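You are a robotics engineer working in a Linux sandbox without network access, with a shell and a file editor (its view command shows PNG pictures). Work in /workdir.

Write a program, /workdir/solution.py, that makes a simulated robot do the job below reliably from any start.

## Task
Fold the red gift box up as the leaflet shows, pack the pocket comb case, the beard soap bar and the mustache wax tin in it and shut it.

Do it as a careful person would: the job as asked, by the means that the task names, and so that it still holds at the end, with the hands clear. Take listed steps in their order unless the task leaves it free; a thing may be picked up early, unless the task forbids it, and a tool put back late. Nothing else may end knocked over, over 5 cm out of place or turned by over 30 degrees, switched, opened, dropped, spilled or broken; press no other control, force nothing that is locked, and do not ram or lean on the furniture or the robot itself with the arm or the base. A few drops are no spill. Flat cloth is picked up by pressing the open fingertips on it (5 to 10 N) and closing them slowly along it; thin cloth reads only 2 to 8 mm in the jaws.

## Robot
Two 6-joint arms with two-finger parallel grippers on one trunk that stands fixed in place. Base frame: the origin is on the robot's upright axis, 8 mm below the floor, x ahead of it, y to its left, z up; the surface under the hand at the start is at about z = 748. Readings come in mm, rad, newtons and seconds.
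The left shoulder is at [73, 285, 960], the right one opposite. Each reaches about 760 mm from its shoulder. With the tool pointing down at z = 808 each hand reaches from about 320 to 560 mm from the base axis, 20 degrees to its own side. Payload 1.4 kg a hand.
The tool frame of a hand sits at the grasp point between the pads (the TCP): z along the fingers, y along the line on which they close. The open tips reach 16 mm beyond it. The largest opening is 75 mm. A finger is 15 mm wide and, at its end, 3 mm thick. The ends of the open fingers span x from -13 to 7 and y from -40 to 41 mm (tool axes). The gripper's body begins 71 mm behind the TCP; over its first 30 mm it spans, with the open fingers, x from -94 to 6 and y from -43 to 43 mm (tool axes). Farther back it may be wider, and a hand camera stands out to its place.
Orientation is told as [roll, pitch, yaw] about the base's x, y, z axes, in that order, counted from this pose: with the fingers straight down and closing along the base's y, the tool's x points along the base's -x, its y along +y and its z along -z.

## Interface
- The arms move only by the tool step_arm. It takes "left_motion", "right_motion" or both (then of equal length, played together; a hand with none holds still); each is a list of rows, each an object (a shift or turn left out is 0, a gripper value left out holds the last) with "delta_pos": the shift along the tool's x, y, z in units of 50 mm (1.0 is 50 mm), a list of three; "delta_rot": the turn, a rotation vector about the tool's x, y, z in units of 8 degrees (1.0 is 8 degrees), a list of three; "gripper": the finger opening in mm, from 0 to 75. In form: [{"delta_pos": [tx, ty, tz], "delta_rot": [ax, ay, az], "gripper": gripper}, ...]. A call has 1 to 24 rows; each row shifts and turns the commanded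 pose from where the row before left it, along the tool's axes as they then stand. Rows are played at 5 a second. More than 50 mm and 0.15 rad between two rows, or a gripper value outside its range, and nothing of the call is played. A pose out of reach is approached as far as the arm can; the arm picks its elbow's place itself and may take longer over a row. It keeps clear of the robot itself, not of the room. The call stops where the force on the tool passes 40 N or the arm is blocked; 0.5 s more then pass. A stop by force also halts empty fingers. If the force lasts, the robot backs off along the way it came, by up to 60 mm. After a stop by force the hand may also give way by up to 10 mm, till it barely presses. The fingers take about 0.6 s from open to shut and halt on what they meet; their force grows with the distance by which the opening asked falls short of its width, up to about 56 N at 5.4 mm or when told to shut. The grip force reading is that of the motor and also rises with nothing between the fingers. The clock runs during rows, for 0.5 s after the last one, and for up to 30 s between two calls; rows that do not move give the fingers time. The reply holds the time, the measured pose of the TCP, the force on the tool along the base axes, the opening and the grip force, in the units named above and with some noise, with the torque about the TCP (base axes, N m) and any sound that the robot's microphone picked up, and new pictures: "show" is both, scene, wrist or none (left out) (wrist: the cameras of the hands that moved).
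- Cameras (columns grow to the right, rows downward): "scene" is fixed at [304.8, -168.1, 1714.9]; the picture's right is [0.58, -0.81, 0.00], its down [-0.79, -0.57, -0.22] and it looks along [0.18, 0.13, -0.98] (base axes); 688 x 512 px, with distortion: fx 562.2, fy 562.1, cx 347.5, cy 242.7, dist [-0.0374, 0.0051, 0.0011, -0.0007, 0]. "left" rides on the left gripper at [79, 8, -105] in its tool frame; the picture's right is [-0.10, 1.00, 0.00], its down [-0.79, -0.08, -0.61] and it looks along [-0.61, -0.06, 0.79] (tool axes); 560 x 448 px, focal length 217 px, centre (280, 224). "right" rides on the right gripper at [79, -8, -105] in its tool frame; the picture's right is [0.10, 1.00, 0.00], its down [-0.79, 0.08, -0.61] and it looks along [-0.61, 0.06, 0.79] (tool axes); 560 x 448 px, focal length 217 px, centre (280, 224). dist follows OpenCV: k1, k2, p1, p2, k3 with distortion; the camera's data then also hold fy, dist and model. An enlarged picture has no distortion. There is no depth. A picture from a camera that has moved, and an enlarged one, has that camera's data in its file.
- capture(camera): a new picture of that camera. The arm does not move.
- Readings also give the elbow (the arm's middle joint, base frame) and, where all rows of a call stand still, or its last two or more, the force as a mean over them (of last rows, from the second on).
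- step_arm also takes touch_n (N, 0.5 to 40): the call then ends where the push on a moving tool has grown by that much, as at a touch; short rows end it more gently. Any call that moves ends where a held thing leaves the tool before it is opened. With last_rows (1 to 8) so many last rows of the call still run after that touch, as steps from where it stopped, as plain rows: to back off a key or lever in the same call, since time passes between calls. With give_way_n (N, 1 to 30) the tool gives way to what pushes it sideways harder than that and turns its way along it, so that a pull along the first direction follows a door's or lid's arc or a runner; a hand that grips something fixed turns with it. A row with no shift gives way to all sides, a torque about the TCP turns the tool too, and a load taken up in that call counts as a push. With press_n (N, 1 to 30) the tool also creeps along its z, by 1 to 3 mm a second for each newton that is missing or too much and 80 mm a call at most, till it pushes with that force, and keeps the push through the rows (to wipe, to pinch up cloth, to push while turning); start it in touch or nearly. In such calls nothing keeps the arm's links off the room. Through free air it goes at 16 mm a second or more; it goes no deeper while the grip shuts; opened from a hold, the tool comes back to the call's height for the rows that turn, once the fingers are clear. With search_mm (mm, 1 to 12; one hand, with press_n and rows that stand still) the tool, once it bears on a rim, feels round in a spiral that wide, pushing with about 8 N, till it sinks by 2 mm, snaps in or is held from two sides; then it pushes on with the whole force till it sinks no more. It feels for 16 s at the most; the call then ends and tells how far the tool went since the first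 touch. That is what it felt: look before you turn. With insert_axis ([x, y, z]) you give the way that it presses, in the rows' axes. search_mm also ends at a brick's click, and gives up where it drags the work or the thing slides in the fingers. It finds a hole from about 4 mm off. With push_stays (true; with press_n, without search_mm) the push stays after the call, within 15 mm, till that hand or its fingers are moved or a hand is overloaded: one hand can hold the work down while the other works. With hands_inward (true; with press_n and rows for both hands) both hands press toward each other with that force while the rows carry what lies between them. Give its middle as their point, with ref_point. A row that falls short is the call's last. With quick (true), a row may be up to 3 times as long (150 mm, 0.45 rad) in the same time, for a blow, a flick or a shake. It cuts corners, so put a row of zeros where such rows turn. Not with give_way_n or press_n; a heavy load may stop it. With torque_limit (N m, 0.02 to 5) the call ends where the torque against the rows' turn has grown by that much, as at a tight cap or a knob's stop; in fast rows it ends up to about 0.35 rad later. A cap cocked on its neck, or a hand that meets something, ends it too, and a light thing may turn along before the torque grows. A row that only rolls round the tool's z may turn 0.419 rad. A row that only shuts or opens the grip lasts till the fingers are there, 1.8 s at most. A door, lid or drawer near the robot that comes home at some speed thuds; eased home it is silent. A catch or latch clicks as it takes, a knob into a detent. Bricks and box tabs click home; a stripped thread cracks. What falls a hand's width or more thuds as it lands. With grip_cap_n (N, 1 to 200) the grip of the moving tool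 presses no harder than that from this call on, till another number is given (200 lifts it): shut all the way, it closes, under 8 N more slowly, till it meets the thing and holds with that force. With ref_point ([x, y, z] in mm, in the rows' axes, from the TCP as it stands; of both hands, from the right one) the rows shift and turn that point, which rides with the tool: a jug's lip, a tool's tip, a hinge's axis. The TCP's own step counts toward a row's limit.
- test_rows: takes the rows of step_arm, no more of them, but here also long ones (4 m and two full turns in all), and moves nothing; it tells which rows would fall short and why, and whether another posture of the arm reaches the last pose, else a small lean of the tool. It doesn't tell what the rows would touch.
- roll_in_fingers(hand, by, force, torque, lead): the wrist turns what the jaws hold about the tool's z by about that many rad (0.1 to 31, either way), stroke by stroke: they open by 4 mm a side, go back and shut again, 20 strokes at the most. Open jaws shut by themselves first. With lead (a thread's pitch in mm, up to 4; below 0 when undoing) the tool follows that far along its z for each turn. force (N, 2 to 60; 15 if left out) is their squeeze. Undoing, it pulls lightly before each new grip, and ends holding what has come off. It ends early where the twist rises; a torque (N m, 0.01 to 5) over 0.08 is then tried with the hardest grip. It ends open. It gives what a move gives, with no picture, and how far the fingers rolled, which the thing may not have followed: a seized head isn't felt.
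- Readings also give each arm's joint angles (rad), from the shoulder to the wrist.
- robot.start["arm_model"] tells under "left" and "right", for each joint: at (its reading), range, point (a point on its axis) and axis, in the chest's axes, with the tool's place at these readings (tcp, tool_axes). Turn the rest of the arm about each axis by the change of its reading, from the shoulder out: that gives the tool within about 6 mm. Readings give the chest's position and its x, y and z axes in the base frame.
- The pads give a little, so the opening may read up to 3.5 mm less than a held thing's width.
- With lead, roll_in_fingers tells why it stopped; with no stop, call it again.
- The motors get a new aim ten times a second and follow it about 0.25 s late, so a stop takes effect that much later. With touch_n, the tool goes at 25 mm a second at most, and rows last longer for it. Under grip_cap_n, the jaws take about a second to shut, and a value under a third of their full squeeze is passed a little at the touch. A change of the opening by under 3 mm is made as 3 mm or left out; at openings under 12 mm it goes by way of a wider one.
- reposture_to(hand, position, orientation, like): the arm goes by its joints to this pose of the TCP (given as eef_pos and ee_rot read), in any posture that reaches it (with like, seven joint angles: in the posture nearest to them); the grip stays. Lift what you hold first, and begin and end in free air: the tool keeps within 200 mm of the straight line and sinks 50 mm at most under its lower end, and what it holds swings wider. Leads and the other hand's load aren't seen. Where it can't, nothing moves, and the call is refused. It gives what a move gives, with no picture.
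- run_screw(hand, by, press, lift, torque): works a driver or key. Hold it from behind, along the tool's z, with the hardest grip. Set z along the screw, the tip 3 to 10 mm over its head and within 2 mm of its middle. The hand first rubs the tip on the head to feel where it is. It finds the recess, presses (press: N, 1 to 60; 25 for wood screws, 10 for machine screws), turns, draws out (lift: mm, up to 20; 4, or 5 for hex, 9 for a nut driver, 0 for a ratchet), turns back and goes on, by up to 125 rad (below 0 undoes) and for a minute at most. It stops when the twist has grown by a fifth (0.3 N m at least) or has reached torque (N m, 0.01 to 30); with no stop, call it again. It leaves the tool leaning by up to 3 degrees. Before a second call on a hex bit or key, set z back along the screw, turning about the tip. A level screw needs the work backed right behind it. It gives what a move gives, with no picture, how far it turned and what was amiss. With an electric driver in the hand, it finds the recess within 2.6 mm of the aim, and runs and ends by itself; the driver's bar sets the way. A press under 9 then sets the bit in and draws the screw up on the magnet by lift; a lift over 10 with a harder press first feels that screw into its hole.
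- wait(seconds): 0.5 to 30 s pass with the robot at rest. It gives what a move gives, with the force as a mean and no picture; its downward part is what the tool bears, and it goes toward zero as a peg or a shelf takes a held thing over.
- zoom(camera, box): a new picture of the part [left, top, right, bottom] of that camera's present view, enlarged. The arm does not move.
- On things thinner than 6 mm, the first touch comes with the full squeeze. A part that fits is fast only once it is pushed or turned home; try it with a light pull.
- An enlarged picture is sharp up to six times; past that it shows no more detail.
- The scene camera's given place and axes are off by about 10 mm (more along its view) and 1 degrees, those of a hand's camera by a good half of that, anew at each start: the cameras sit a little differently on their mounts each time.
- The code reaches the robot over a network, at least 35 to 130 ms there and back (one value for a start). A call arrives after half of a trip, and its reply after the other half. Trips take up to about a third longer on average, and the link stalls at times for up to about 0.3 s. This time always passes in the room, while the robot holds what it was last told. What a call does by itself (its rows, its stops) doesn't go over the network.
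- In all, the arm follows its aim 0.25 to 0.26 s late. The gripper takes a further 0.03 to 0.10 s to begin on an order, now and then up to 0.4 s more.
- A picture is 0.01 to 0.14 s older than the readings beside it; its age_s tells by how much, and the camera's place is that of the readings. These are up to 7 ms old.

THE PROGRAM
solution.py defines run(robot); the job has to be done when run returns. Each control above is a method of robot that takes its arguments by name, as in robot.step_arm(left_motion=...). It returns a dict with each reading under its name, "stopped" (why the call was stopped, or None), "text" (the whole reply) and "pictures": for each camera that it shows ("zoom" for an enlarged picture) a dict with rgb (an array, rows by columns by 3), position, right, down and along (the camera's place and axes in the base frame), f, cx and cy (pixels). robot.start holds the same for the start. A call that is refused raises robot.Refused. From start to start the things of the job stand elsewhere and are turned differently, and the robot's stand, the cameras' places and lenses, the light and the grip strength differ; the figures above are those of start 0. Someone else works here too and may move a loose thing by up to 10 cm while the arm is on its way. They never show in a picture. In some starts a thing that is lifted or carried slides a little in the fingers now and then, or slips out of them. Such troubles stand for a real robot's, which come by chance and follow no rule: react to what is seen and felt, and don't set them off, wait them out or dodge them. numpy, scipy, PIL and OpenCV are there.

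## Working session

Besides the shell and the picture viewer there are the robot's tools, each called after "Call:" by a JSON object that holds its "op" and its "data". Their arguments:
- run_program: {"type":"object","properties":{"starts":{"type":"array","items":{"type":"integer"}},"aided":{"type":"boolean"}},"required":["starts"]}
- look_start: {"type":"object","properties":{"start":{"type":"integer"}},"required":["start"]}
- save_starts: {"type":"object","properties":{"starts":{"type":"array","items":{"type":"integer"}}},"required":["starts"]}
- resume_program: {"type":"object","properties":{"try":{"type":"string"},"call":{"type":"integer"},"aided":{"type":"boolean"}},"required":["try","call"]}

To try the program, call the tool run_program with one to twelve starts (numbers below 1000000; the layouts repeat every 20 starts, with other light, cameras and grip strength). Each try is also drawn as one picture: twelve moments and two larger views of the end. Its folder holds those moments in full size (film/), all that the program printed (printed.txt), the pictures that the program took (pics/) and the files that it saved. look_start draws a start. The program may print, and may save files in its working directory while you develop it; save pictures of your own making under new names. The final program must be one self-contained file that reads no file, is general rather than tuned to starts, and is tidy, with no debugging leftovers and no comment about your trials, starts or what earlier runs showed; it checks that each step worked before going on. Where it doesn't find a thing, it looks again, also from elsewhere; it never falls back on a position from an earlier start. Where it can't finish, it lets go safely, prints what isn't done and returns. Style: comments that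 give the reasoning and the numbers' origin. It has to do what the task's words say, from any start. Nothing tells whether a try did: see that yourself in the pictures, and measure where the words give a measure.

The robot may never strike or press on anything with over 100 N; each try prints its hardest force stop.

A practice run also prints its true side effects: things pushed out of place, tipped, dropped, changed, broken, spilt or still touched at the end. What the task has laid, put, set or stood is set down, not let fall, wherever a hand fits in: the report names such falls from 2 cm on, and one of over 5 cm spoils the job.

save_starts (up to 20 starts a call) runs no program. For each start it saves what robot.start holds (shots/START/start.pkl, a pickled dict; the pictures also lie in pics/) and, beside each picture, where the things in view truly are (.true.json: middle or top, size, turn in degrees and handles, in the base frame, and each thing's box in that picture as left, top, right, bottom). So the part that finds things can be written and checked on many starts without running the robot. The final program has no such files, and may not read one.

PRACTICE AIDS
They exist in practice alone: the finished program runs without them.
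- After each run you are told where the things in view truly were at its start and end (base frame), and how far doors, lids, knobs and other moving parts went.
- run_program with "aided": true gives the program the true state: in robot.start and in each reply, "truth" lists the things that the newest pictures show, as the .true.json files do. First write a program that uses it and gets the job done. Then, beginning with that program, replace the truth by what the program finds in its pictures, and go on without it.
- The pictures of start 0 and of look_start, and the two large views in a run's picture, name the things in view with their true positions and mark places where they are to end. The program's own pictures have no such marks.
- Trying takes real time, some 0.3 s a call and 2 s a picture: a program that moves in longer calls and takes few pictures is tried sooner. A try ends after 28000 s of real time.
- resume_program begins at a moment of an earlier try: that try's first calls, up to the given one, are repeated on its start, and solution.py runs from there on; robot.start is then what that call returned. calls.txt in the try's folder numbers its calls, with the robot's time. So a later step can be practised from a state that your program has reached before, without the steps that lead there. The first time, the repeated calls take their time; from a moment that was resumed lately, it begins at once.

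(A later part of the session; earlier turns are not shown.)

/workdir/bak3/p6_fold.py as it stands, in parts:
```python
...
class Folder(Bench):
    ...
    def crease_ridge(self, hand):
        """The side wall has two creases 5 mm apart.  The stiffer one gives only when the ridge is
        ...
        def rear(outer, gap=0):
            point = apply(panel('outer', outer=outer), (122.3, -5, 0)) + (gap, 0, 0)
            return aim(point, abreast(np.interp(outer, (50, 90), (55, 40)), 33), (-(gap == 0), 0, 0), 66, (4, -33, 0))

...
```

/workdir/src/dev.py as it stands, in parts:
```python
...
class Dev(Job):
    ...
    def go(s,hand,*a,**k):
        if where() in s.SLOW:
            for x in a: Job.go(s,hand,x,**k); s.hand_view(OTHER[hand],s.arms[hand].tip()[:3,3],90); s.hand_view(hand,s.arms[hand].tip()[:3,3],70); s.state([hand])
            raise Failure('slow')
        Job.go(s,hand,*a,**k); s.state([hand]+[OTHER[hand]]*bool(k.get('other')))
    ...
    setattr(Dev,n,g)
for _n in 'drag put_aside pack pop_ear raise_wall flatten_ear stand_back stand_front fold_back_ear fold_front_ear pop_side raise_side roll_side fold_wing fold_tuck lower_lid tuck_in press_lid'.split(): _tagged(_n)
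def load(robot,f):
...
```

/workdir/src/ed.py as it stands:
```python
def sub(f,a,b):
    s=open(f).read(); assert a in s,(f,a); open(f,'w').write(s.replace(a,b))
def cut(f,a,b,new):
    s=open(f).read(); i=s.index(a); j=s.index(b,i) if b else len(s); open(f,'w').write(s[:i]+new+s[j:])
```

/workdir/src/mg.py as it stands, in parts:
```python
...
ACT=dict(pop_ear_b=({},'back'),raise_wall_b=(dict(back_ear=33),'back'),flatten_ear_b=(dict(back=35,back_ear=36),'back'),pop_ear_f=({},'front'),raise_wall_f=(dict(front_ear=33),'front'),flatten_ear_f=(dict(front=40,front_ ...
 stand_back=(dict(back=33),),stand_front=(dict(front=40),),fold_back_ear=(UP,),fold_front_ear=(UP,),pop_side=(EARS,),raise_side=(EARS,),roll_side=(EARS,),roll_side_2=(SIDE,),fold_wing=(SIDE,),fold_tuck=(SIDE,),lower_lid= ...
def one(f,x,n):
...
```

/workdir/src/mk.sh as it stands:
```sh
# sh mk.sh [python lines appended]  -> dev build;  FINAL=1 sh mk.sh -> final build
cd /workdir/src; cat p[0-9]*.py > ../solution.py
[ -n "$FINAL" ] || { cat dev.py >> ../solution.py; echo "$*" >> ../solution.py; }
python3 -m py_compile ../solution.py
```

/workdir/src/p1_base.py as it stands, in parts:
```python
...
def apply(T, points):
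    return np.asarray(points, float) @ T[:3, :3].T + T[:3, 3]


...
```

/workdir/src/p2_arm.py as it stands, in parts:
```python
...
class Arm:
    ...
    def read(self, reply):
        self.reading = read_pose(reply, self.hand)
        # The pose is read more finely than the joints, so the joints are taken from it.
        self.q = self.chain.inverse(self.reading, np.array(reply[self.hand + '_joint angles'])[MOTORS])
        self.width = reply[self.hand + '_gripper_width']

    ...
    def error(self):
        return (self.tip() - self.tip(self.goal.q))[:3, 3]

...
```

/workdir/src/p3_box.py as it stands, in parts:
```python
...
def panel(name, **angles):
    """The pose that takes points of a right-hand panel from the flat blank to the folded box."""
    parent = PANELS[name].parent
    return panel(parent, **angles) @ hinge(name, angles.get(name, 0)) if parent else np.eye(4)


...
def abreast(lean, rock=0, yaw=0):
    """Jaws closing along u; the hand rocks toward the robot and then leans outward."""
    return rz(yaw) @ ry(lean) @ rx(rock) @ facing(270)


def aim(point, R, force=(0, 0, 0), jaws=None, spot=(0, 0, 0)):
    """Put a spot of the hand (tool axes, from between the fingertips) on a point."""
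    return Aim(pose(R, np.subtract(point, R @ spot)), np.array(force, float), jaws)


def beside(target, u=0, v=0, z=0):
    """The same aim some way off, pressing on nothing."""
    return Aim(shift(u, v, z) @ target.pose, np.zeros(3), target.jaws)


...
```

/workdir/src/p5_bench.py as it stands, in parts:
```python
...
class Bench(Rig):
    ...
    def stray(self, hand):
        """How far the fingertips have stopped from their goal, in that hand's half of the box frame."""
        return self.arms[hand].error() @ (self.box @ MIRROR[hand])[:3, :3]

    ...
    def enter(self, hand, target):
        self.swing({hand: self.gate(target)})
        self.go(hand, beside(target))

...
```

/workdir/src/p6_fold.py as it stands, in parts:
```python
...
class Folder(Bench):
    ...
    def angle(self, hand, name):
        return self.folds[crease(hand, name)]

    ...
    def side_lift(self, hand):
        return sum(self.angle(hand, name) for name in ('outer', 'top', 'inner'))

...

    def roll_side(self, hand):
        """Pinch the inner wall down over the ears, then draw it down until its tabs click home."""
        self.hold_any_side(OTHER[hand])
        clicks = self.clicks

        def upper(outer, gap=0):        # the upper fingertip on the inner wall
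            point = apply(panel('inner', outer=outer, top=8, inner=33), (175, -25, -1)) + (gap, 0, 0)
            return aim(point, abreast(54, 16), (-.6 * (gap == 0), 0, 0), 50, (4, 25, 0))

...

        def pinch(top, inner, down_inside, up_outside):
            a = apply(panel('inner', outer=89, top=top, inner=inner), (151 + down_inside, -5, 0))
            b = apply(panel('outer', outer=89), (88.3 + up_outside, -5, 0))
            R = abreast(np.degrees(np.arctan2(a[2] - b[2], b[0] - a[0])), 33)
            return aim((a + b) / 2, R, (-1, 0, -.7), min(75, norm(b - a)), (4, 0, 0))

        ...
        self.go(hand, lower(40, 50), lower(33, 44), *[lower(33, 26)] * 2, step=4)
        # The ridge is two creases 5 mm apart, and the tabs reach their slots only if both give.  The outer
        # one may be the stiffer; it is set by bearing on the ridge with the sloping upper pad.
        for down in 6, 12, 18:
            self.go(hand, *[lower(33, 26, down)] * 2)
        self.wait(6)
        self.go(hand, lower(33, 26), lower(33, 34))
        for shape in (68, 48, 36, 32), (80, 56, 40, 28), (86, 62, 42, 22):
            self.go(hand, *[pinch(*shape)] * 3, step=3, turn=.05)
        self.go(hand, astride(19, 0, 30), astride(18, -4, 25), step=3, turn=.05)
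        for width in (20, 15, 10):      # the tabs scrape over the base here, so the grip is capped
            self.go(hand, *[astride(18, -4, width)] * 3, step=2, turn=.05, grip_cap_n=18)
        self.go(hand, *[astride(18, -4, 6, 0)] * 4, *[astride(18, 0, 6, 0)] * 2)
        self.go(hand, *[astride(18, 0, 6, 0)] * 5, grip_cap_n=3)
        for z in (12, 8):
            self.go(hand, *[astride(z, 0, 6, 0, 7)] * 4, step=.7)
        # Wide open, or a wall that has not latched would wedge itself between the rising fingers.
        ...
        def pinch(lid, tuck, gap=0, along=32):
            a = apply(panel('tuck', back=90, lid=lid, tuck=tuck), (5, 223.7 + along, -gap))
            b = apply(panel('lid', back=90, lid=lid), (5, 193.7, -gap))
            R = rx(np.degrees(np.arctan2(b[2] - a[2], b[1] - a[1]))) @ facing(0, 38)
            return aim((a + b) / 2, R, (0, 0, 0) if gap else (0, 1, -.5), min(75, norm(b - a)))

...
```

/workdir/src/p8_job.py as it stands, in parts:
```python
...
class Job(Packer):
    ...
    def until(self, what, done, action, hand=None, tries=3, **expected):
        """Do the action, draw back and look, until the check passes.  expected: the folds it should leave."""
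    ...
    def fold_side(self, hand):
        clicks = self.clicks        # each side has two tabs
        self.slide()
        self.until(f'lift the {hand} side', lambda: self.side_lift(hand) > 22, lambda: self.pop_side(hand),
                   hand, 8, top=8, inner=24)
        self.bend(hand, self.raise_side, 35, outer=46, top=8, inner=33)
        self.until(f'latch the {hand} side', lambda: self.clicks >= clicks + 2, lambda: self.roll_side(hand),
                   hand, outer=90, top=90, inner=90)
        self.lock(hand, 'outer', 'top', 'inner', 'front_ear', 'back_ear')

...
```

```bash
cd /workdir; diff bak3/p6_fold.py src/p6_fold.py; diff bak3/p8_job.py src/p8_job.py; ls; ls tries 2>/dev/null | tail -30
```

```text
45c45
<         if self.arms[hand].error()[2] < -7:
---
>         if self.stray(hand)[2] < -7:
49c49
<     def pop(self, hand, holder, edge, radius, rock, strokes):
---
>     def pop(self, hand, holder, edge, radius, start, top, duck=0):
51,53c51,53
<         cut edge and carries it up by friction, on an arc about the crease.  The very tip soon loses
<         the edge, but leaves it a few millimetres up, where the next stroke has a lasting hold.
<         Each stroke is (push, angles on the arc, seconds held)."""
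---
>         cut edge and carries it up by friction, on an arc about the crease.  The very tip may lose
>         the edge, but leaves it a little higher each time, till a stroke has a lasting hold.
>         duck: how much farther the hand rocks toward the robot on its way, to pass the lid's wing."""
55c55,56
<             return aim((edge[0] + out, edge[1], up), abreast(6, rock, -4), (-push, 0, -down), 50, (6, -25, 0))
---
>             R = abreast(6, 11 + np.interp(-out, (3, 13), (0, duck)), -4)
>             return aim((edge[0] + out, edge[1], up), R, (-push, 0, -down), 50, (6, -25, 0))
60,61c61
<         self.enter(hand, pad(8, 40))
<         for push, angles, seconds in strokes:
---
>         def stroke(push, angles, seconds):
68a69
>             held = self.stray(hand)[0] > -6     # without the edge, the pushing hand overshoots
70a72,78
>             return held
> 
>         self.enter(hand, pad(8, 40))
>         for _ in range(4):
>             if start > 12 or stroke(6, (10, 20, 40), 3):
>                 break
>         stroke(4, range(20, top + 1, 20), 7)
75,77c83,84
<         strokes = [(5, (10, 20, 40), 3), (4, (20, 40, 60), 6)]
<         self.pop(hand, self.hold_middle(OTHER[hand]), (137.4, {'back': 76, 'front': -84}[wall]), 51.4, 11,
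<                  strokes[int(self.angle(hand, wall + '_ear') > 12):])
---
>         edge = 137.4, {'back': 76, 'front': -84}[wall]
>         self.pop(hand, self.hold_middle(OTHER[hand]), edge, 51.4, self.angle(hand, wall + '_ear'), 60)
115,116c122,123
<     def stand_back(self, hand):
<         """From behind, push the back wall right over until its ears bear on the side flaps."""
---
>     def stand_back(self, hand, top=156, force=7):
>         """From behind, push the back wall over until its ears bear on the card below."""
130,131c137,138
<         self.go(hand, *[finger(a, np.interp(a, (60, 100, 138, 156), (1, 1.5, 2, 7)))
<                         for a in np.linspace(start, 156, 15)], step=12)
---
>         self.go(hand, *[finger(a, np.interp(a, (60, top - 18, top), (1, 2, force)))
>                         for a in np.linspace(start, top, 15)], step=12)
133c140
<         back = [finger(a, rock=np.interp(a, (80, 130), (-14, 0))) for a in (145, 130, 115, 100, 85)]
---
>         back = [finger(a, rock=np.interp(a, (80, 130), (-14, 0))) for a in np.linspace(top - 11, 83, 5)]
135a143,146
>     def square_back(self, hand):
>         """Folding its ears leaves the wall leaning back.  They then stand too high for the sides to close over them."""
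>         self.stand_back(hand, 94, 3)
> 
209,210c220
<         strokes = [(6, (10, 20, 40), 3), (4, (20, 40, 60, 80), 7)]
<         self.pop(hand, self.hold_base(OTHER[hand]), (206.8, -15), 58, 32, strokes[int(self.side_lift(hand) > 12):])
---
>         self.pop(hand, self.hold_base(OTHER[hand]), (206.8, -13), 58, self.side_lift(hand), 80, duck=21)
236,256d245
<     def crease_ridge(self, hand):
<         """The side wall has two creases 5 mm apart.  The stiffer one gives only when the ridge is
<         pressed hard from above, and without it the tabs cannot reach their slots."""
<         self.hold_any_side(OTHER[hand])
< 
<         def finger(outer, top, inner, inward=0, down=0, gap=0):
<             point = apply(panel('inner', outer=outer, top=top, inner=inner), (175, -10, -1))
<             return aim(point + (gap, 0, 0), abreast(76, 10), (-inward, 0, -down), 0, (3, -2, 0))
< 
<         self.enter(hand, finger(46, 8, 33, gap=25))
<         self.go(hand, finger(46, 8, 33, gap=10), exact=True)
<         self.go(hand, *[finger(outer, 8, 33, .6) for outer in (46, 60, 70, 80, 88)], step=6)
<         self.go(hand, finger(90, 15, 50, 1.5, 1.5), finger(90, 20, 70, 1.5, 3), step=4)
<         for force in (10, 15, 20, 25):
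<             if self.arms[hand].error()[2] < -18:
<                 raise Trouble('the finger has slipped off the ridge')
<             self.go(hand, *[finger(90, 20, 70, 3, force)] * 2, step=4)
<         self.wait(6)
<         self.go(hand, finger(90, 20, 70, 1, 2), *[finger(outer, 20, 40) for outer in (88, 70, 50)],
<                 finger(50, 20, 30, gap=20), step=6)
< 
259a249
>         clicks = self.clicks
261,263c251,256
<         def rear(outer, gap=0):
<             point = apply(panel('outer', outer=outer), (122.3, -5, 0)) + (gap, 0, 0)
<             return aim(point, abreast(np.interp(outer, (50, 90), (55, 40)), 33), (-(gap == 0), 0, 0), 66, (4, -33, 0))
---
>         def upper(outer, gap=0):        # the upper fingertip on the inner wall
>             point = apply(panel('inner', outer=outer, top=8, inner=33), (175, -25, -1)) + (gap, 0, 0)
>             return aim(point, abreast(54, 16), (-.6 * (gap == 0), 0, 0), 50, (4, 25, 0))
> 
>         def lower(z, jaws, down=0):     # the lower fingertip on the upright outer wall
>             return aim((89.5, -25, z), abreast(54, 16), (-1 - down / 6, 0, -down), jaws, (4, -jaws / 2, 0))
274,277c267,277
<         self.enter(hand, beside(rear(48, 35), z=25))
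<         self.go(hand, rear(48, 10), step=15, exact=True)
<         self.go(hand, *map(rear, (50, 60, 70, 80, 89)), step=6)
<         for shape in (55, 40, 40, 34), (68, 48, 40, 32), (80, 56, 40, 28), (86, 62, 42, 22):
---
>         self.enter(hand, beside(upper(46, 28), z=15))
>         self.go(hand, upper(46, 12), step=15, exact=True)
>         self.go(hand, *map(upper, (46, 60, 70, 80, 88)), step=6)
>         self.go(hand, lower(40, 50), lower(33, 44), *[lower(33, 26)] * 2, step=4)
>         # The ridge is two creases 5 mm apart, and the tabs reach their slots only if both give.  The outer
>         # one may be the stiffer; it is set by bearing on the ridge with the sloping upper pad.
>         for down in 6, 12, 18:
>             self.go(hand, *[lower(33, 26, down)] * 2)
>         self.wait(6)
>         self.go(hand, lower(33, 26), lower(33, 34))
>         for shape in (68, 48, 36, 32), (80, 56, 40, 28), (86, 62, 42, 22):
284c284
<         for z in (11, 6):
---
>         for z in (12, 8):
286,288c286,290
<         self.go(hand, astride(12, 0, 6, 0), *[astride(12, 0, 6, 20)] * 4)
<         self.go(hand, astride(85, 0, 6, 20), grip_cap_n=200)
<         self.hold_wall(hand, 15)        # a press on the ridge seats tabs that have not clicked yet
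---
>         # Wide open, or a wall that has not latched would wedge itself between the rising fingers.
>         self.go(hand, astride(12, 0, 6, 0), *[astride(14, 0, 56)] * 4, step=4)
>         self.go(hand, astride(50, 10, 70), astride(90, 10, 70), grip_cap_n=200)
>         if self.clicks < clicks + 2:
>             self.hold_wall(hand, 15)        # a press on the ridge seats tabs that stand in their slots
5a6
>     STATION = 391       # x of the box: nearer, the hand cameras meet the trunk; farther, the wrists meet their limits
15,17c16,20
<         """After a stop: let go, and draw the hands back along their fingers."""
<         self.carrying = False
<         for hand in sorted(HANDS, key=lambda h: h in self.way_out):
---
>         """After a stop: set down what is held, loosen the jaws and draw the hands back along their fingers."""
>         if self.carrying:
>             with suppress(Trouble):
>                 self.put_back()
>         for hand in HANDS:
19,21c22,36
<             if hand not in self.way_out and here.pose[2, 3] < 215 and (here.pose[0, 3] < 220 or here.pose[2, 3] < 100):
<                 loose = here._replace(jaws=min(75, self.arms[hand].width + 10))
<                 self.go(hand, *[loose] * 3, beside(loose, *(-50 * here.pose[:3, 2] + (0, 0, 15))), step=10, grip_cap_n=200)
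---
>             u, _, z = here.pose[:3, 3]
>             if hand in self.way_out or z > 215 or (u > 220 and z > 100):
>                 continue
>             loose = here._replace(jaws=min(75, self.arms[hand].width + 10))
>             for way in -50 * here.pose[:3, 2] + (0, 0, 15), (10, 0, 40), (40, 0, 10):
>                 with suppress(Trouble):
>                     self.go(hand, *[loose] * 3, beside(loose, *way), step=10, grip_cap_n=200)
>                     break
> 
>     def get_clear(self):
>         for _ in range(3):
>             with suppress(Trouble):
>                 return self.withdraw()
>             self.back_off()
>         raise Failure('the hands cannot get clear of the box')
35c50
<             self.withdraw()
---
>             self.get_clear()
38c53
<     def bend(self, hand, action, least, tries=3, **expected):
---
>     def bend(self, hand, action, least, tries=3, settle=False, **expected):
39a55,59
>         def attempt():
>             if settle:
>                 self.settle_box()
>             action(hand)
> 
41c61
<         self.until(f'fold the {crease(hand, name)}', lambda: self.angle(hand, name) >= least, lambda: action(hand),
---
>         self.until(f'fold the {crease(hand, name)}', lambda: self.angle(hand, name) >= least, attempt,
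49c69
<     def slide(self, x, slack=1):
---
>     def slide(self, x=STATION, slack=8):
52c72
<         self.until('slide the box into place', lambda: alike(self.box, goal, 10 * slack, .05 * slack),
---
>         self.until('slide the box into place', lambda: alike(self.box, goal, 15, .06) and abs(self.box[0, 3] - x) < slack,
62,63c82,83
<         """Put the box back where the hands work best, if the folding has shoved it away."""
<         self.slide(self.farthest(385, np.vstack([self.edges(), self.BEHIND]), self.lead), slack=1.4)
---
>         """Put the box where the hands can work behind it, if the folding has shoved it away."""
>         self.slide(self.farthest(385, np.vstack([self.edges(), self.BEHIND]), self.lead), slack=13)
93c113
<         self.slide(self.farthest(388, self.edges()))
---
>         self.slide(self.farthest(self.STATION, self.edges()))
97,100c117,118
<         self.settle_box()
<         self.bend(self.lead, self.stand_back, 85, back=92, back_ear=-4)
<         self.settle_box()
<         self.bend(self.lead, self.stand_front, 85, front=91, front_ear=-5)
---
>         self.bend(self.lead, self.stand_back, 85, settle=True, back=92, back_ear=-4)
>         self.bend(self.lead, self.stand_front, 85, settle=True, front=91, front_ear=-5)
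104,106c122,124
<             self.settle_box()
<             self.bend(hand, self.fold_back_ear, 85, back_ear=93)
<             self.bend(hand, self.fold_front_ear, 85, front_ear=93)
---
>             self.bend(hand, self.fold_back_ear, 85, settle=True, back_ear=93)
>             self.bend(hand, self.fold_front_ear, 85, settle=True, front_ear=93)
>         self.bend(self.lead, self.square_back, 85, settle=True, back=89)
110c128
<         self.settle_box()
---
>         self.slide()
112c130
<                    hand, 5, top=8, inner=24)
---
>                    hand, 8, top=8, inner=24)
114,115d131
<         self.until(f'crease the {hand} side', lambda: self.side_lift(hand) - self.angle(hand, 'outer') > 52,
<                    lambda: self.crease_ridge(hand), hand, outer=50, top=50, inner=30)
132c148
<         self.settle_box()
---
>         self.slide()
137c153
<         self.settle_box()
---
>         self.slide()
143c159
<         self.settle_box()
---
>         self.slide()
160a177,179
>             with suppress(Failure):
>                 job.back_off()
>                 job.get_clear()
__pycache__
bak
bak2
bak3
dev
dev_bak094
pics
runs
shots
solution.py
src
start0
v
```

```bash
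cd /workdir; ls runs | tail -50 | tr '\n' ' '; for s in 25 27 28 31 33 34 36; do echo "== $s"; sed -n '/-- fold_ears/,$p' runs/111_start$s/o.txt | cut -c1-170 | head -24; done
```

```text
087_start2 088_start2 089_start2 090_start2 091_start2 092_start2 093_start2 094_start2 095_start2 096_start2 096_start7 097_start0 097_start11 097_start2 097_start3 097_start7 098_start11 098_start2 098_start7 099_start7 100_start2 101_start2 102_start2 103_start2 104_start7 105_start7 106_start7 107_start20 107_start23 107_start25 107_start27 107_start28 107_start31 107_start35 107_start36 110_start23 111_start20 111_start21 111_start25 111_start27 111_start28 111_start30 111_start31 111_start33 111_start34 111_start36 112_start34 113_start34 114_start34 115_start34 == 25
-- fold_ears 556
589 pop_side l Li=17 Lt=19(13)
613 raise_side l Li=20 Lo=48 Lt=20(15)
641 crease_ridge l Li=24 Lo=54 Lt=41
  !! 679 bear_down:1 heard: click, click
686 roll_side l Lbe=83(90) Lfe=83(90) Li=93(85) Lo=90 Lt=95
-- fold_left_side 686
722 pop_side r mv[-1  3  1] Ri=21(4) Rt=-9(2)
757 pop_side r mv[-3  5  3] Ri=15(11) Rt=5
784 pop_side r mv[-3  4  3] Ri=18(11) Rt=2
811 pop_side r mv[-4  7  4] Ri=18(11) Rt=1
835 pop_side r mv[-3  5  3] Ri=15(11) Rt=4
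859 pop_side r mv[-2  4  2] Ri=11 Rt=11(6) Rw=21
886 pop_side r Ri=8(14) Rt=18(8) Rw=31
912 raise_side r Ri=51(71) Ro=10 Rt=32(11)
938 raise_side r Ri=56(74) Ro=10 Rt=31(11)
961 raise_side r Ri=55(75) Ro=10 Rt=32(11)
FAILED 961 Failure('could not fold the right outer') ['fold_right_side:1947', 'fold_side:1936', 'bend:1867', 'until:1850']
real 1825 s
== 27
-- fold_ears 470
498 pop_side l Li=-1(19) Lt=38(15)
524 raise_side l Li=32(20) Lo=48 Lt=6(19)
551 crease_ridge l Li=13(20) Lo=53 Lt=50(45)
  !! 585 bear_down:4 heard: click, click
591 roll_side l Lbe=88 Lfe=86 Li=98(92) Lo=91 Lt=90
-- fold_left_side 591
620 pop_side r Ri=-3(8) Rt=19(5)
640 pop_side r mv[-4  5  3] Ri=-1(8) Rt=18(5)
667 pop_side r Ri=1(8) Rt=16(5)
691 pop_side r Ri=1(8) Rt=15(5)
715 pop_side r Ri=2(8) Rt=14(5)
742 pop_side r Ri=16(8) Rt=-0(5)
767 pop_side r Ri=12(8) Rt=4
791 pop_side r Ri=9 Rt=7
FAILED 791 Failure('could not lift the right side') ['fold_right_side:1947', 'fold_side:1934', 'until:1850']
real 1615 s
== 28
-- fold_ears 411
435 pop_side l Li=3(27) Lt=35(10)
456 raise_side l err[ 0.3  2.  -0.5] Li=33 Lo=45 Lt=10
481 crease_ridge l err[ 0.5  2.1 -0.5] Li=19(34) Lo=50 Lt=54(41)
  !! 512 roll_side:30 stopped in row 3 (right hand): the force on the tool passed its limit at 40 N (the readings are from after the stop)
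latch the left side: stopped in row 3 (right hand): the force on the tool passed its limit at 40 N (the readings are from after the stop); the commanded pose is now the m
519 roll_side l mv[-7  0  0] err[-2.8  3.8  0.2] sh0.70 Lbe=70(88) Li=19(68) Lo=50 Lt=91(41)
latch the left side: the holding hand has missed the box
563 roll_side l err[-62.9 252.2  70.1] sh0.07 Lbe=70(90) Li=19(123) Lo=50(90) Lt=91(56)
FAILED 563 Failure('the box cannot be made out any more') ['fold_left_side:1944', 'fold_side:1939', 'until:1857', 'inspect:2052', 'inspect:1168']
real 1209 s
== 31
-- fold_ears 521
549 pop_side l Li=-37(27) Lt=71(9)
572 raise_side l Li=34(30) Lo=49 Lt=5(10)
596 crease_ridge l Li=17(34) Lo=52 Lt=55(42)
635 roll_side l Lbe=87 Lfe=87 Li=-1(65) Lo=52 Lt=102(40)
674 roll_side l Li=-10(69) Lo=51 Lt=112(38)
714 roll_side l Lbe=79 Li=-23(71) Lo=52 Lt=125(38)
FAILED 714 Failure('could not latch the left side') ['fold_left_side:1944', 'fold_side:1939', 'until:1850']
real 1473 s
== 33
-- fold_ears 476
505 pop_side l Li=-13(27) Lt=51(10)
531 raise_side l Li=40(33) Lo=46 Lt=1(10)
554 crease_ridge l Li=31(36) Lo=52 Lt=41
593 roll_side l Lfe=88 Li=35(73) Lo=53 Lt=72(34)
630 roll_side l Li=41(74) Lo=53 Lt=67(34)
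667 roll_side l Li=46(75) Lo=50 Lt=63(34)
FAILED 667 Failure('could not latch the left side') ['fold_left_side:1944', 'fold_side:1939', 'until:1850']
real 1347 s
== 34
-- fold_ears 465
496 pop_side l Li=13(24) Lt=26(10)
518 raise_side l Li=36(30) Lo=48 Lt=4(10)
546 crease_ridge l Li=15(33) Lo=53 Lt=52(37)
584 roll_side l Lfe=78(90) Li=-2(73) Lo=51 Lt=106(35)
628 roll_side l Lfe=79(90) Li=-9(74) Lo=51 Lt=112(33)
669 roll_side l Lfe=78(91) Li=-17(74) Lo=51 Lt=120(33)
FAILED 669 Failure('could not latch the left side') ['fold_left_side:1944', 'fold_side:1939', 'until:1850']
real 1350 s
== 36
-- fold_ears 446
482 pop_side l Li=8(26) Lt=31(9)
506 raise_side l Li=12(31) Lo=46 Lt=30(10)
534 crease_ridge l Li=8(35) Lo=52 Lt=61(37)
  !! 559 roll_side:30 stopped in row 3 (right hand): the force on the tool passed its limit at 40 N (the readings are from after the stop)
latch the left side: stopped in row 3 (right hand): the force on the tool passed its limit at 40 N (the readings are from after the stop); the commanded pose is now the m
566 roll_side l mv[-9  0  0] err[-2.1  2.4  0.1] Lbe=98(88) Lfe=101(90) Li=5(73) Lo=55 Lt=104(37)
latch the left side: the holding hand has missed the box
606 roll_side l err[-61.8 247.2  70.4] sh0.30 Lfe=101(90) Li=5(125) Lo=55(90) Lt=104(54)
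FAILED 606 Failure('the box cannot be made out any more') ['fold_left_side:1944', 'fold_side:1939', 'until:1857', 'inspect:2052', 'inspect:1168']
real 1281 s
```

```bash
cd /workdir; for s in 27 34; do echo "== $s"; grep -E "crease_ridge|roll_side" runs/111_start$s/trace.txt | cut -c1-170 | head -32; done
```

```text
== 27
531 crease_ridge:9 L[160.4  -5.4  73.5] g0 F[ 0  1 -2] 
536 crease_ridge:10 L[144.8  -5.8  73.4] g0 F[0 0 1] 
537 crease_ridge:11 L[74.8 -6.  85.5] g0 F[1 0 1]  Li=22 Lo=86 Lt=22
538 crease_ridge:12 L[61.7 -6.5 63.8] g0 F[ 1 -1  3]  Li=39 Lo=90 Lt=50
539 crease_ridge:16 L[60.7 -6.2 59.2] g0 F[ 2 -1  7]  Li=26 Lt=70
540 crease_ridge:16 L[60.5 -6.2 57.7] g0 F[ 1  0 11]  Lfe=94 Lt=72
541 crease_ridge:16 L[60.7 -6.7 56.3] g0 F[ 1  1 17] 
542 crease_ridge:16 L[60.8 -7.7 54.7] g0 F[ 1  0 20]  Lt=74 l=0.6
543 crease_ridge:17  Li=21 Lt=78 l=-0.0
545 crease_ridge:18 L[142.2  -6.4  74.9] g0 F[-1  1 -2]  Lfe=92 Lo=52 Lt=45
551 crease_ridge l Li=13(20) Lo=53 Lt=50(45)
562 roll_side:17 L[127.7  -4.1  77.6] g66 F[1 1 2] 
566 roll_side:18 L[103.   -3.7  52.3] g66 F[-1 -1 -1]  Li=26 Lo=62 Lt=59
567 roll_side:19 L[65.6  1.1 58.9] g66 F[ 1 -1 -2]  Li=23 Lo=89 Lt=51
568 roll_side:21 L[67.1 -0.1 50.4] g51 F[ 1  1 -1]  Li=27 Lo=90 Lt=65
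569 roll_side:21 L[68.  -0.3 42.9] g42 F[1 0 2]  Lfe=94 Li=38 Lt=76
570 roll_side:21 L[70.5  0.8 35. ] g34 F[ 2 -1  2]  Lbe=94 Li=58
571 roll_side:21 L[73.2  1.1 27.8] g29 F[ 2 -1  1]  Lbe=92 Lfe=92 Li=70
572 roll_side:22 L[76.7 -0.5 18.7] g25 F[ 1 -2  0]  Li=79 Lt=81
573 roll_side:24 L[79.2 -1.1 18. ] g19 F[0 0 0]  Li=85
574 roll_side:24 L[82.1 -1.9 18. ] g15 F[0 0 0]  Lbe=90 Lfe=90 Li=102 Lt=71
575 roll_side:24 L[83.8 -1.5 17.5] g9 F[0 1 0]  Li=107
576 roll_side:25 L[84.5 -1.1 17.8] g6 F[-1  2 -1]  b=84 Li=112 Lt=68
577 roll_side:26 L[84.4 -1.2 17.8] g6 F[-1  0  0] 
578 roll_side:28 L[83.8 -4.  10.2] g6 F[-1  1  6]  Li=106 Lt=74
579 roll_side:28 L[84.1 -4.5  3.8] g6 F[0 0 6] 
580 roll_side:29 L[88.4 -7.6  6.9] g20 F[ 0  0 -1]  Ro=-0.6
581 roll_side:30 L[87.9 -6.4 83.5] g20 F[-1  0 -1] 
591 roll_side l Lbe=88 Lfe=86 Li=98(92) Lo=91 Lt=90
== 34
527 crease_ridge:9 L[161.1  -6.9  70.3] g0 F[ 2  1 -1] 
531 crease_ridge:10 L[144.9  -8.2  72.4] g0 F[-1  0  0] 
532 crease_ridge:11 L[76.3 -7.9 88.1] g0 F[ 2 -1  2]  Li=32 Lo=84 l=-0.6
533 crease_ridge:12 L[62.5 -8.5 67. ] g0 F[ 0 -1  2]  Li=60 Lo=90 Lt=25
534 crease_ridge:16 L[61.8 -8.2 61.5] g0 F[1 0 8]  Li=62 Lt=32
535 crease_ridge:16 L[60.8 -8.4 58.5] g0 F[ 1  0 11]  Lbe=95 Li=44 Lt=61 l=0.0
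536 crease_ridge:16 L[60.2 -8.8 57.1] g0 F[ 1 -1 17]  Li=43
537 crease_ridge:16 L[ 60.7 -10.3  55.1] g0 F[ 0  1 20]  Lt=63
538 crease_ridge:17  Li=37 Lt=66
540 crease_ridge:18 L[143.6  -6.3  77.2] g0 F[-1 -1  0]  Lbe=93 Li=33 Lo=52 Lt=37
546 crease_ridge l Li=15(33) Lo=53 Lt=52(37)
554 roll_side:17 L[131.7  -2.6  80.3] g66 F[1 1 2] 
556 roll_side:18 L[104.3  -1.5  54.1] g66 F[ 0  0 -1]  Li=43 Lo=56 Lt=48
557 roll_side:19 L[65.2 -1.6 60.5] g66 F[ 1 -1 -1]  Li=34 Lo=90 Lt=38
558 roll_side:21 L[67.6 -1.6 51.3] g51 F[ 1  0 -1]  Li=43 Lt=49
559 roll_side:21 L[68.3 -1.2 43.3] g43 F[0 0 0]  Li=55 Lt=60
560 roll_side:21 L[71.5  0.4 35.9] g33 F[ 1 -1  1]  b=80 Li=77
561 roll_side:21 L[73.9  1.1 29.5] g26 F[ 1 -1  2]  Li=93 Lt=56
562 roll_side:22 L[76.1  0.6 21.8] g24 F[1 0 1]  Li=103
563 roll_side:24 L[78.8  0.3 21.5] g19 F[-1  1  1]  Lbe=92 Lfe=93 Li=109
564 roll_side:24 L[80.6 -0.2 21.2] g15 F[-2  1  0]  b=81 Li=114
565 roll_side:24 L[82.5  0.1 21.8] g10 F[-1  0  1]  Lbe=90 Lfe=90 Li=119
566 roll_side:25 L[84.4  0.3 21.6] g6 F[-2  0  2]  Li=124 Ri=1.2 Ro=-2.9 Rt=0.9
567 roll_side:26 L[84.6  0.3 21.6] g6 F[0 1 1] 
568 roll_side:28 L[83.6 -1.3 13.4] g6 F[0 0 6]  Li=123
569 roll_side:28 L[83.5 -1.7  7.5] g6 F[-1 -1  6]  Lt=58
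570 roll_side:29 L[85.5 -2.7 12.3] g20 F[ 0  0 -1]  Li=117 Lt=55 Ri=0.3 Ro=-0.1 Rt=-0.2
571 roll_side:30 L[78.4 -3.9 87. ] g20 F[ 0  1 -2]  Li=88 Lo=85 Lt=37 Ro=1.5 Rt=0.5
584 roll_side l Lfe=78(90) Li=-2(73) Lo=51 Lt=106(35)
595 roll_side:17 L[131.1  -1.7  79.6] g66 F[1 0 1]  Lbe=93
600 roll_side:18 L[104.9  -1.6  54.6] g66 F[1 0 1] 
601 roll_side:19 L[65.9 -2.5 58. ] g66 F[ 2 -1 -1]  Lo=89 Ro=0.5
```

View /workdir/start0/pics/000_scene.png

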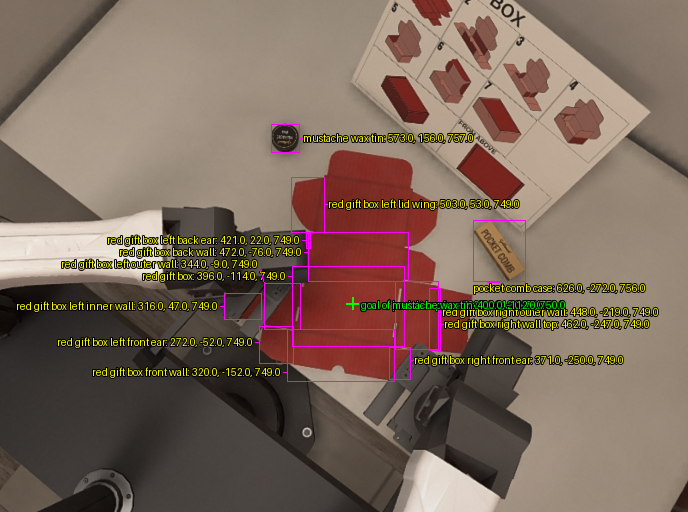

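```bash
cd /workdir; rm -rf bak4; cp -r src bak4; cd src; cat > e.py <<'EOF'
from ed import *
old=open('../bak3/p6_fold.py').read()
cr=old[old.index('    def crease_ridge'):old.index('    def roll_side')].replace("self.arms[hand].error()[2]","self.stray(hand)[2]")
sub('p6_fold.py','    def roll_side',cr+'    def roll_side')
cut('p6_fold.py','        def upper(outer','        def pinch(top, inner','''        def rear(outer, gap=0):         # the lower fingertip on the outer wall
            point = apply(panel('outer', outer=outer), (122.3, -8, 0)) + (gap, 0, 0)
            R = abreast(np.interp(outer, (50, 90), (55, 40)), np.interp(outer, (50, 90), (24, 33)))
            return aim(point, R, (-(gap == 0), 0, 0), 66, (4, -33, 0))

''')
cut('p6_fold.py','        self.enter(hand, beside(upper(46','            self.go(hand, *[pinch(*shape)] * 3','''        self.enter(hand, beside(rear(48, 35), z=25))
        self.go(hand, rear(48, 10), step=15, exact=True)
        self.go(hand, *map(rear, (50, 60, 70, 80, 89)), step=6)
        for shape in (55, 40, 40, 34), (68, 48, 40, 32), (80, 56, 40, 28), (86, 62, 42, 22):
''')
sub('p8_job.py',"        self.until(f'latch the","""        self.until(f'crease the {hand} side', lambda: self.side_lift(hand) - self.angle(hand, 'outer') > 52,
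                   lambda: self.crease_ridge(hand), hand, outer=50, top=50, inner=30)
        self.until(f'latch the""")
for f in 'dev.py','sim.py': sub(f,'raise_side roll_side','raise_side square_back crease_ridge roll_side')
sub('mg.py','roll_side=(EARS,)','crease_ridge=(EARS,),roll_side=(EARS,)')
EOF
python3 e.py; sh mk.sh; export OMP_NUM_THREADS=1; python3 mg.py "[383,399]" crease_ridge roll_side; sh mk.sh "RESUME=('111_start34','fold_ears')
def fl(s): s.fold_ears(); s.fold_side('left')
Dev.fold_left_side=fl"
```

```text
crease_ridge 383 body 44 crease_ridge:16 p11 [44, 47, 51] joint 9 withdraw:6 j5 [10, 11, 12]
crease_ridge 399 body 58 crease_ridge:16 p11 [58, 62, 65] joint 9 withdraw:6 j5 [10, 11, 12]
roll_side 383 body 14 roll_side:30 p11 [18, 19, 21] joint 13 withdraw:6 j5 [13, 13, 14]
roll_side 399 body 29 roll_side:30 p11 [34, 35, 37] joint 13 withdraw:6 j5 [13, 13, 14]
```

Call:
{"op": "resume_program", "data": {"try": "111_start34", "call": 465, "aided": true}}

```text
start 34: the program ran to its end; ended at 1820 s after 595 calls; force stops 0; side effects: none; picture: runs/116_start34/film.png
truly, at the start (base frame, mm): red gift box middle [298.0, -159.0, 745.0], turned -97.0 degrees; pocket comb case middle [478.0, -444.0, 752.0], turned 73.0 degrees; red gift box inside top [302.0, -160.0, 746.0], turned -97.0 degrees; beard soap bar middle [292.0, -422.0, 753.0], turned 68.0 degrees; mustache wax tin middle [326.0, 195.0, 753.0], turned -111.0 degrees; red gift box left outer wall middle [311.0, -42.0, 745.0], turned to -0.0 degrees (shut 90.0, open 0.0); red gift box left front ear middle [228.0, -40.0, 745.0], turned to -0.0 degrees (shut 90.0, open 0.0); red gift box left wall top middle [315.0, -11.0, 745.0], turned to 0.0 degrees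 (shut 90.0, open 0.0); red gift box left inner wall middle [318.0, 19.0, 745.0], turned to 0.0 degrees (shut 90.0, open 0.0); red gift box left back ear middle [393.0, -59.0, 745.0], turned to 0.0 degrees (shut 90.0, open 0.0); red gift box front wall middle [214.0, -149.0, 745.0], turned to 0.0 degrees (shut 90.0, open 0.0); red gift box right inner wall middle [278.0, -338.0, 745.0], turned to 0.0 degrees (shut 90.0, open 0.0); red gift box right wall top middle [281.0, -307.0, 745.0], turned to 0.0 degrees (shut 90.0, open 0.0); red gift box back wall middle [383.0, -169.0, 745.0], turned to -0.0 degrees (shut 90.0, open 0.0); red gift box right outer wall middle [285.0, -276.0, 745.0], turned to -0.0 degrees (shut 90.0, open 0.0); red gift box right back ear middle [368.0, -278.0, 745.0], turned to 0.0 degrees (shut 90.0, open 0.0)
truly, at the end (base frame, mm): red gift box middle [391.0, 6.0, 745.0], turned -88.0 degrees; pocket comb case middle [366.0, -7.0, 754.0], turned -93.0 degrees; beard soap bar middle [419.0, -22.0, 755.0], turned 92.0 degrees; red gift box left wall top middle [388.0, 92.0, 802.0], turned to 95.8 degrees (shut 90.0, open 0.0); red gift box right wall top middle [394.0, -80.0, 803.0], turned to 87.8 degrees (shut 90.0, open 0.0); red gift box left front ear middle [356.0, 91.0, 772.0], turned to 89.5 degrees (shut 90.0, open 0.0); red gift box right front ear middle [363.0, -81.0, 772.0], turned to 89.5 degrees (shut 90.0, open 0.0); red gift box left outer wall middle [388.0, 94.0, 774.0], turned to 89.6 degrees (shut 90.0, open 0.0); red gift box left inner wall middle [388.0, 90.0, 774.0], turned to 84.5 degrees (shut 90.0, open 0.0); red gift box right outer wall middle [394.0, -82.0, 774.0], turned to 89.6 degrees (shut 90.0, open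 0.0); red gift box left lid wing middle [387.0, 84.0, 779.0], turned to 94.5 degrees (shut 90.0, open 0.0); red gift box right inner wall middle [394.0, -78.0, 774.0], turned to 92.1 degrees (shut 90.0, open 0.0); red gift box right lid wing middle [393.0, -73.0, 779.0], turned to 93.0 degrees (shut 90.0, open 0.0); red gift box left back ear middle [419.0, 93.0, 772.0], turned to 89.5 degrees (shut 90.0, open 0.0); red gift box right back ear middle [425.0, -79.0, 772.0], turned to 89.5 degrees (shut 90.0, open 0.0); red gift box lid middle [391.0, 6.0, 801.0], turned to 90.9 degrees (shut 90.0, open 0.0)
truly, parts that move: red gift box left outer wall turns from 90 (shut) to 0 (open) degrees: -0 at the start, -0 to 90.5 on the way, 89.6 at the end; red gift box left front ear turns from 90 (shut) to 0 (open) degrees: -0 at the start, -0 to 94.5 on the way, 89.5 at the end; red gift box left wall top turns from 90 (shut) to 0 (open) degrees: 0 at the start, -0.5 to 103 on the way, 95.8 at the end; red gift box left inner wall turns from 90 (shut) to 0 (open) degrees: 0 at the start, -0.4 to 110 on the way, 84.5 at the end; red gift box left back ear turns from 90 (shut) to 0 (open) degrees: 0 at the start, 0 to 93.2 on the way, 89.5 at the end; red gift box front wall turns from 90 (shut) to 0 (open) degrees: 0 at the start, 0 to 89.5 on the way, 89.1 at the end; red gift box right inner wall turns from 90 (shut) to 0 (open) degrees: 0 at the start, -0.5 to 109.5 on the way, 92.1 at the end; red gift box right wall top turns from 90 (shut) to 0 (open) degrees: 0 at the start, -0.7 to 103.4 on the way, 87.8 at the end
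```

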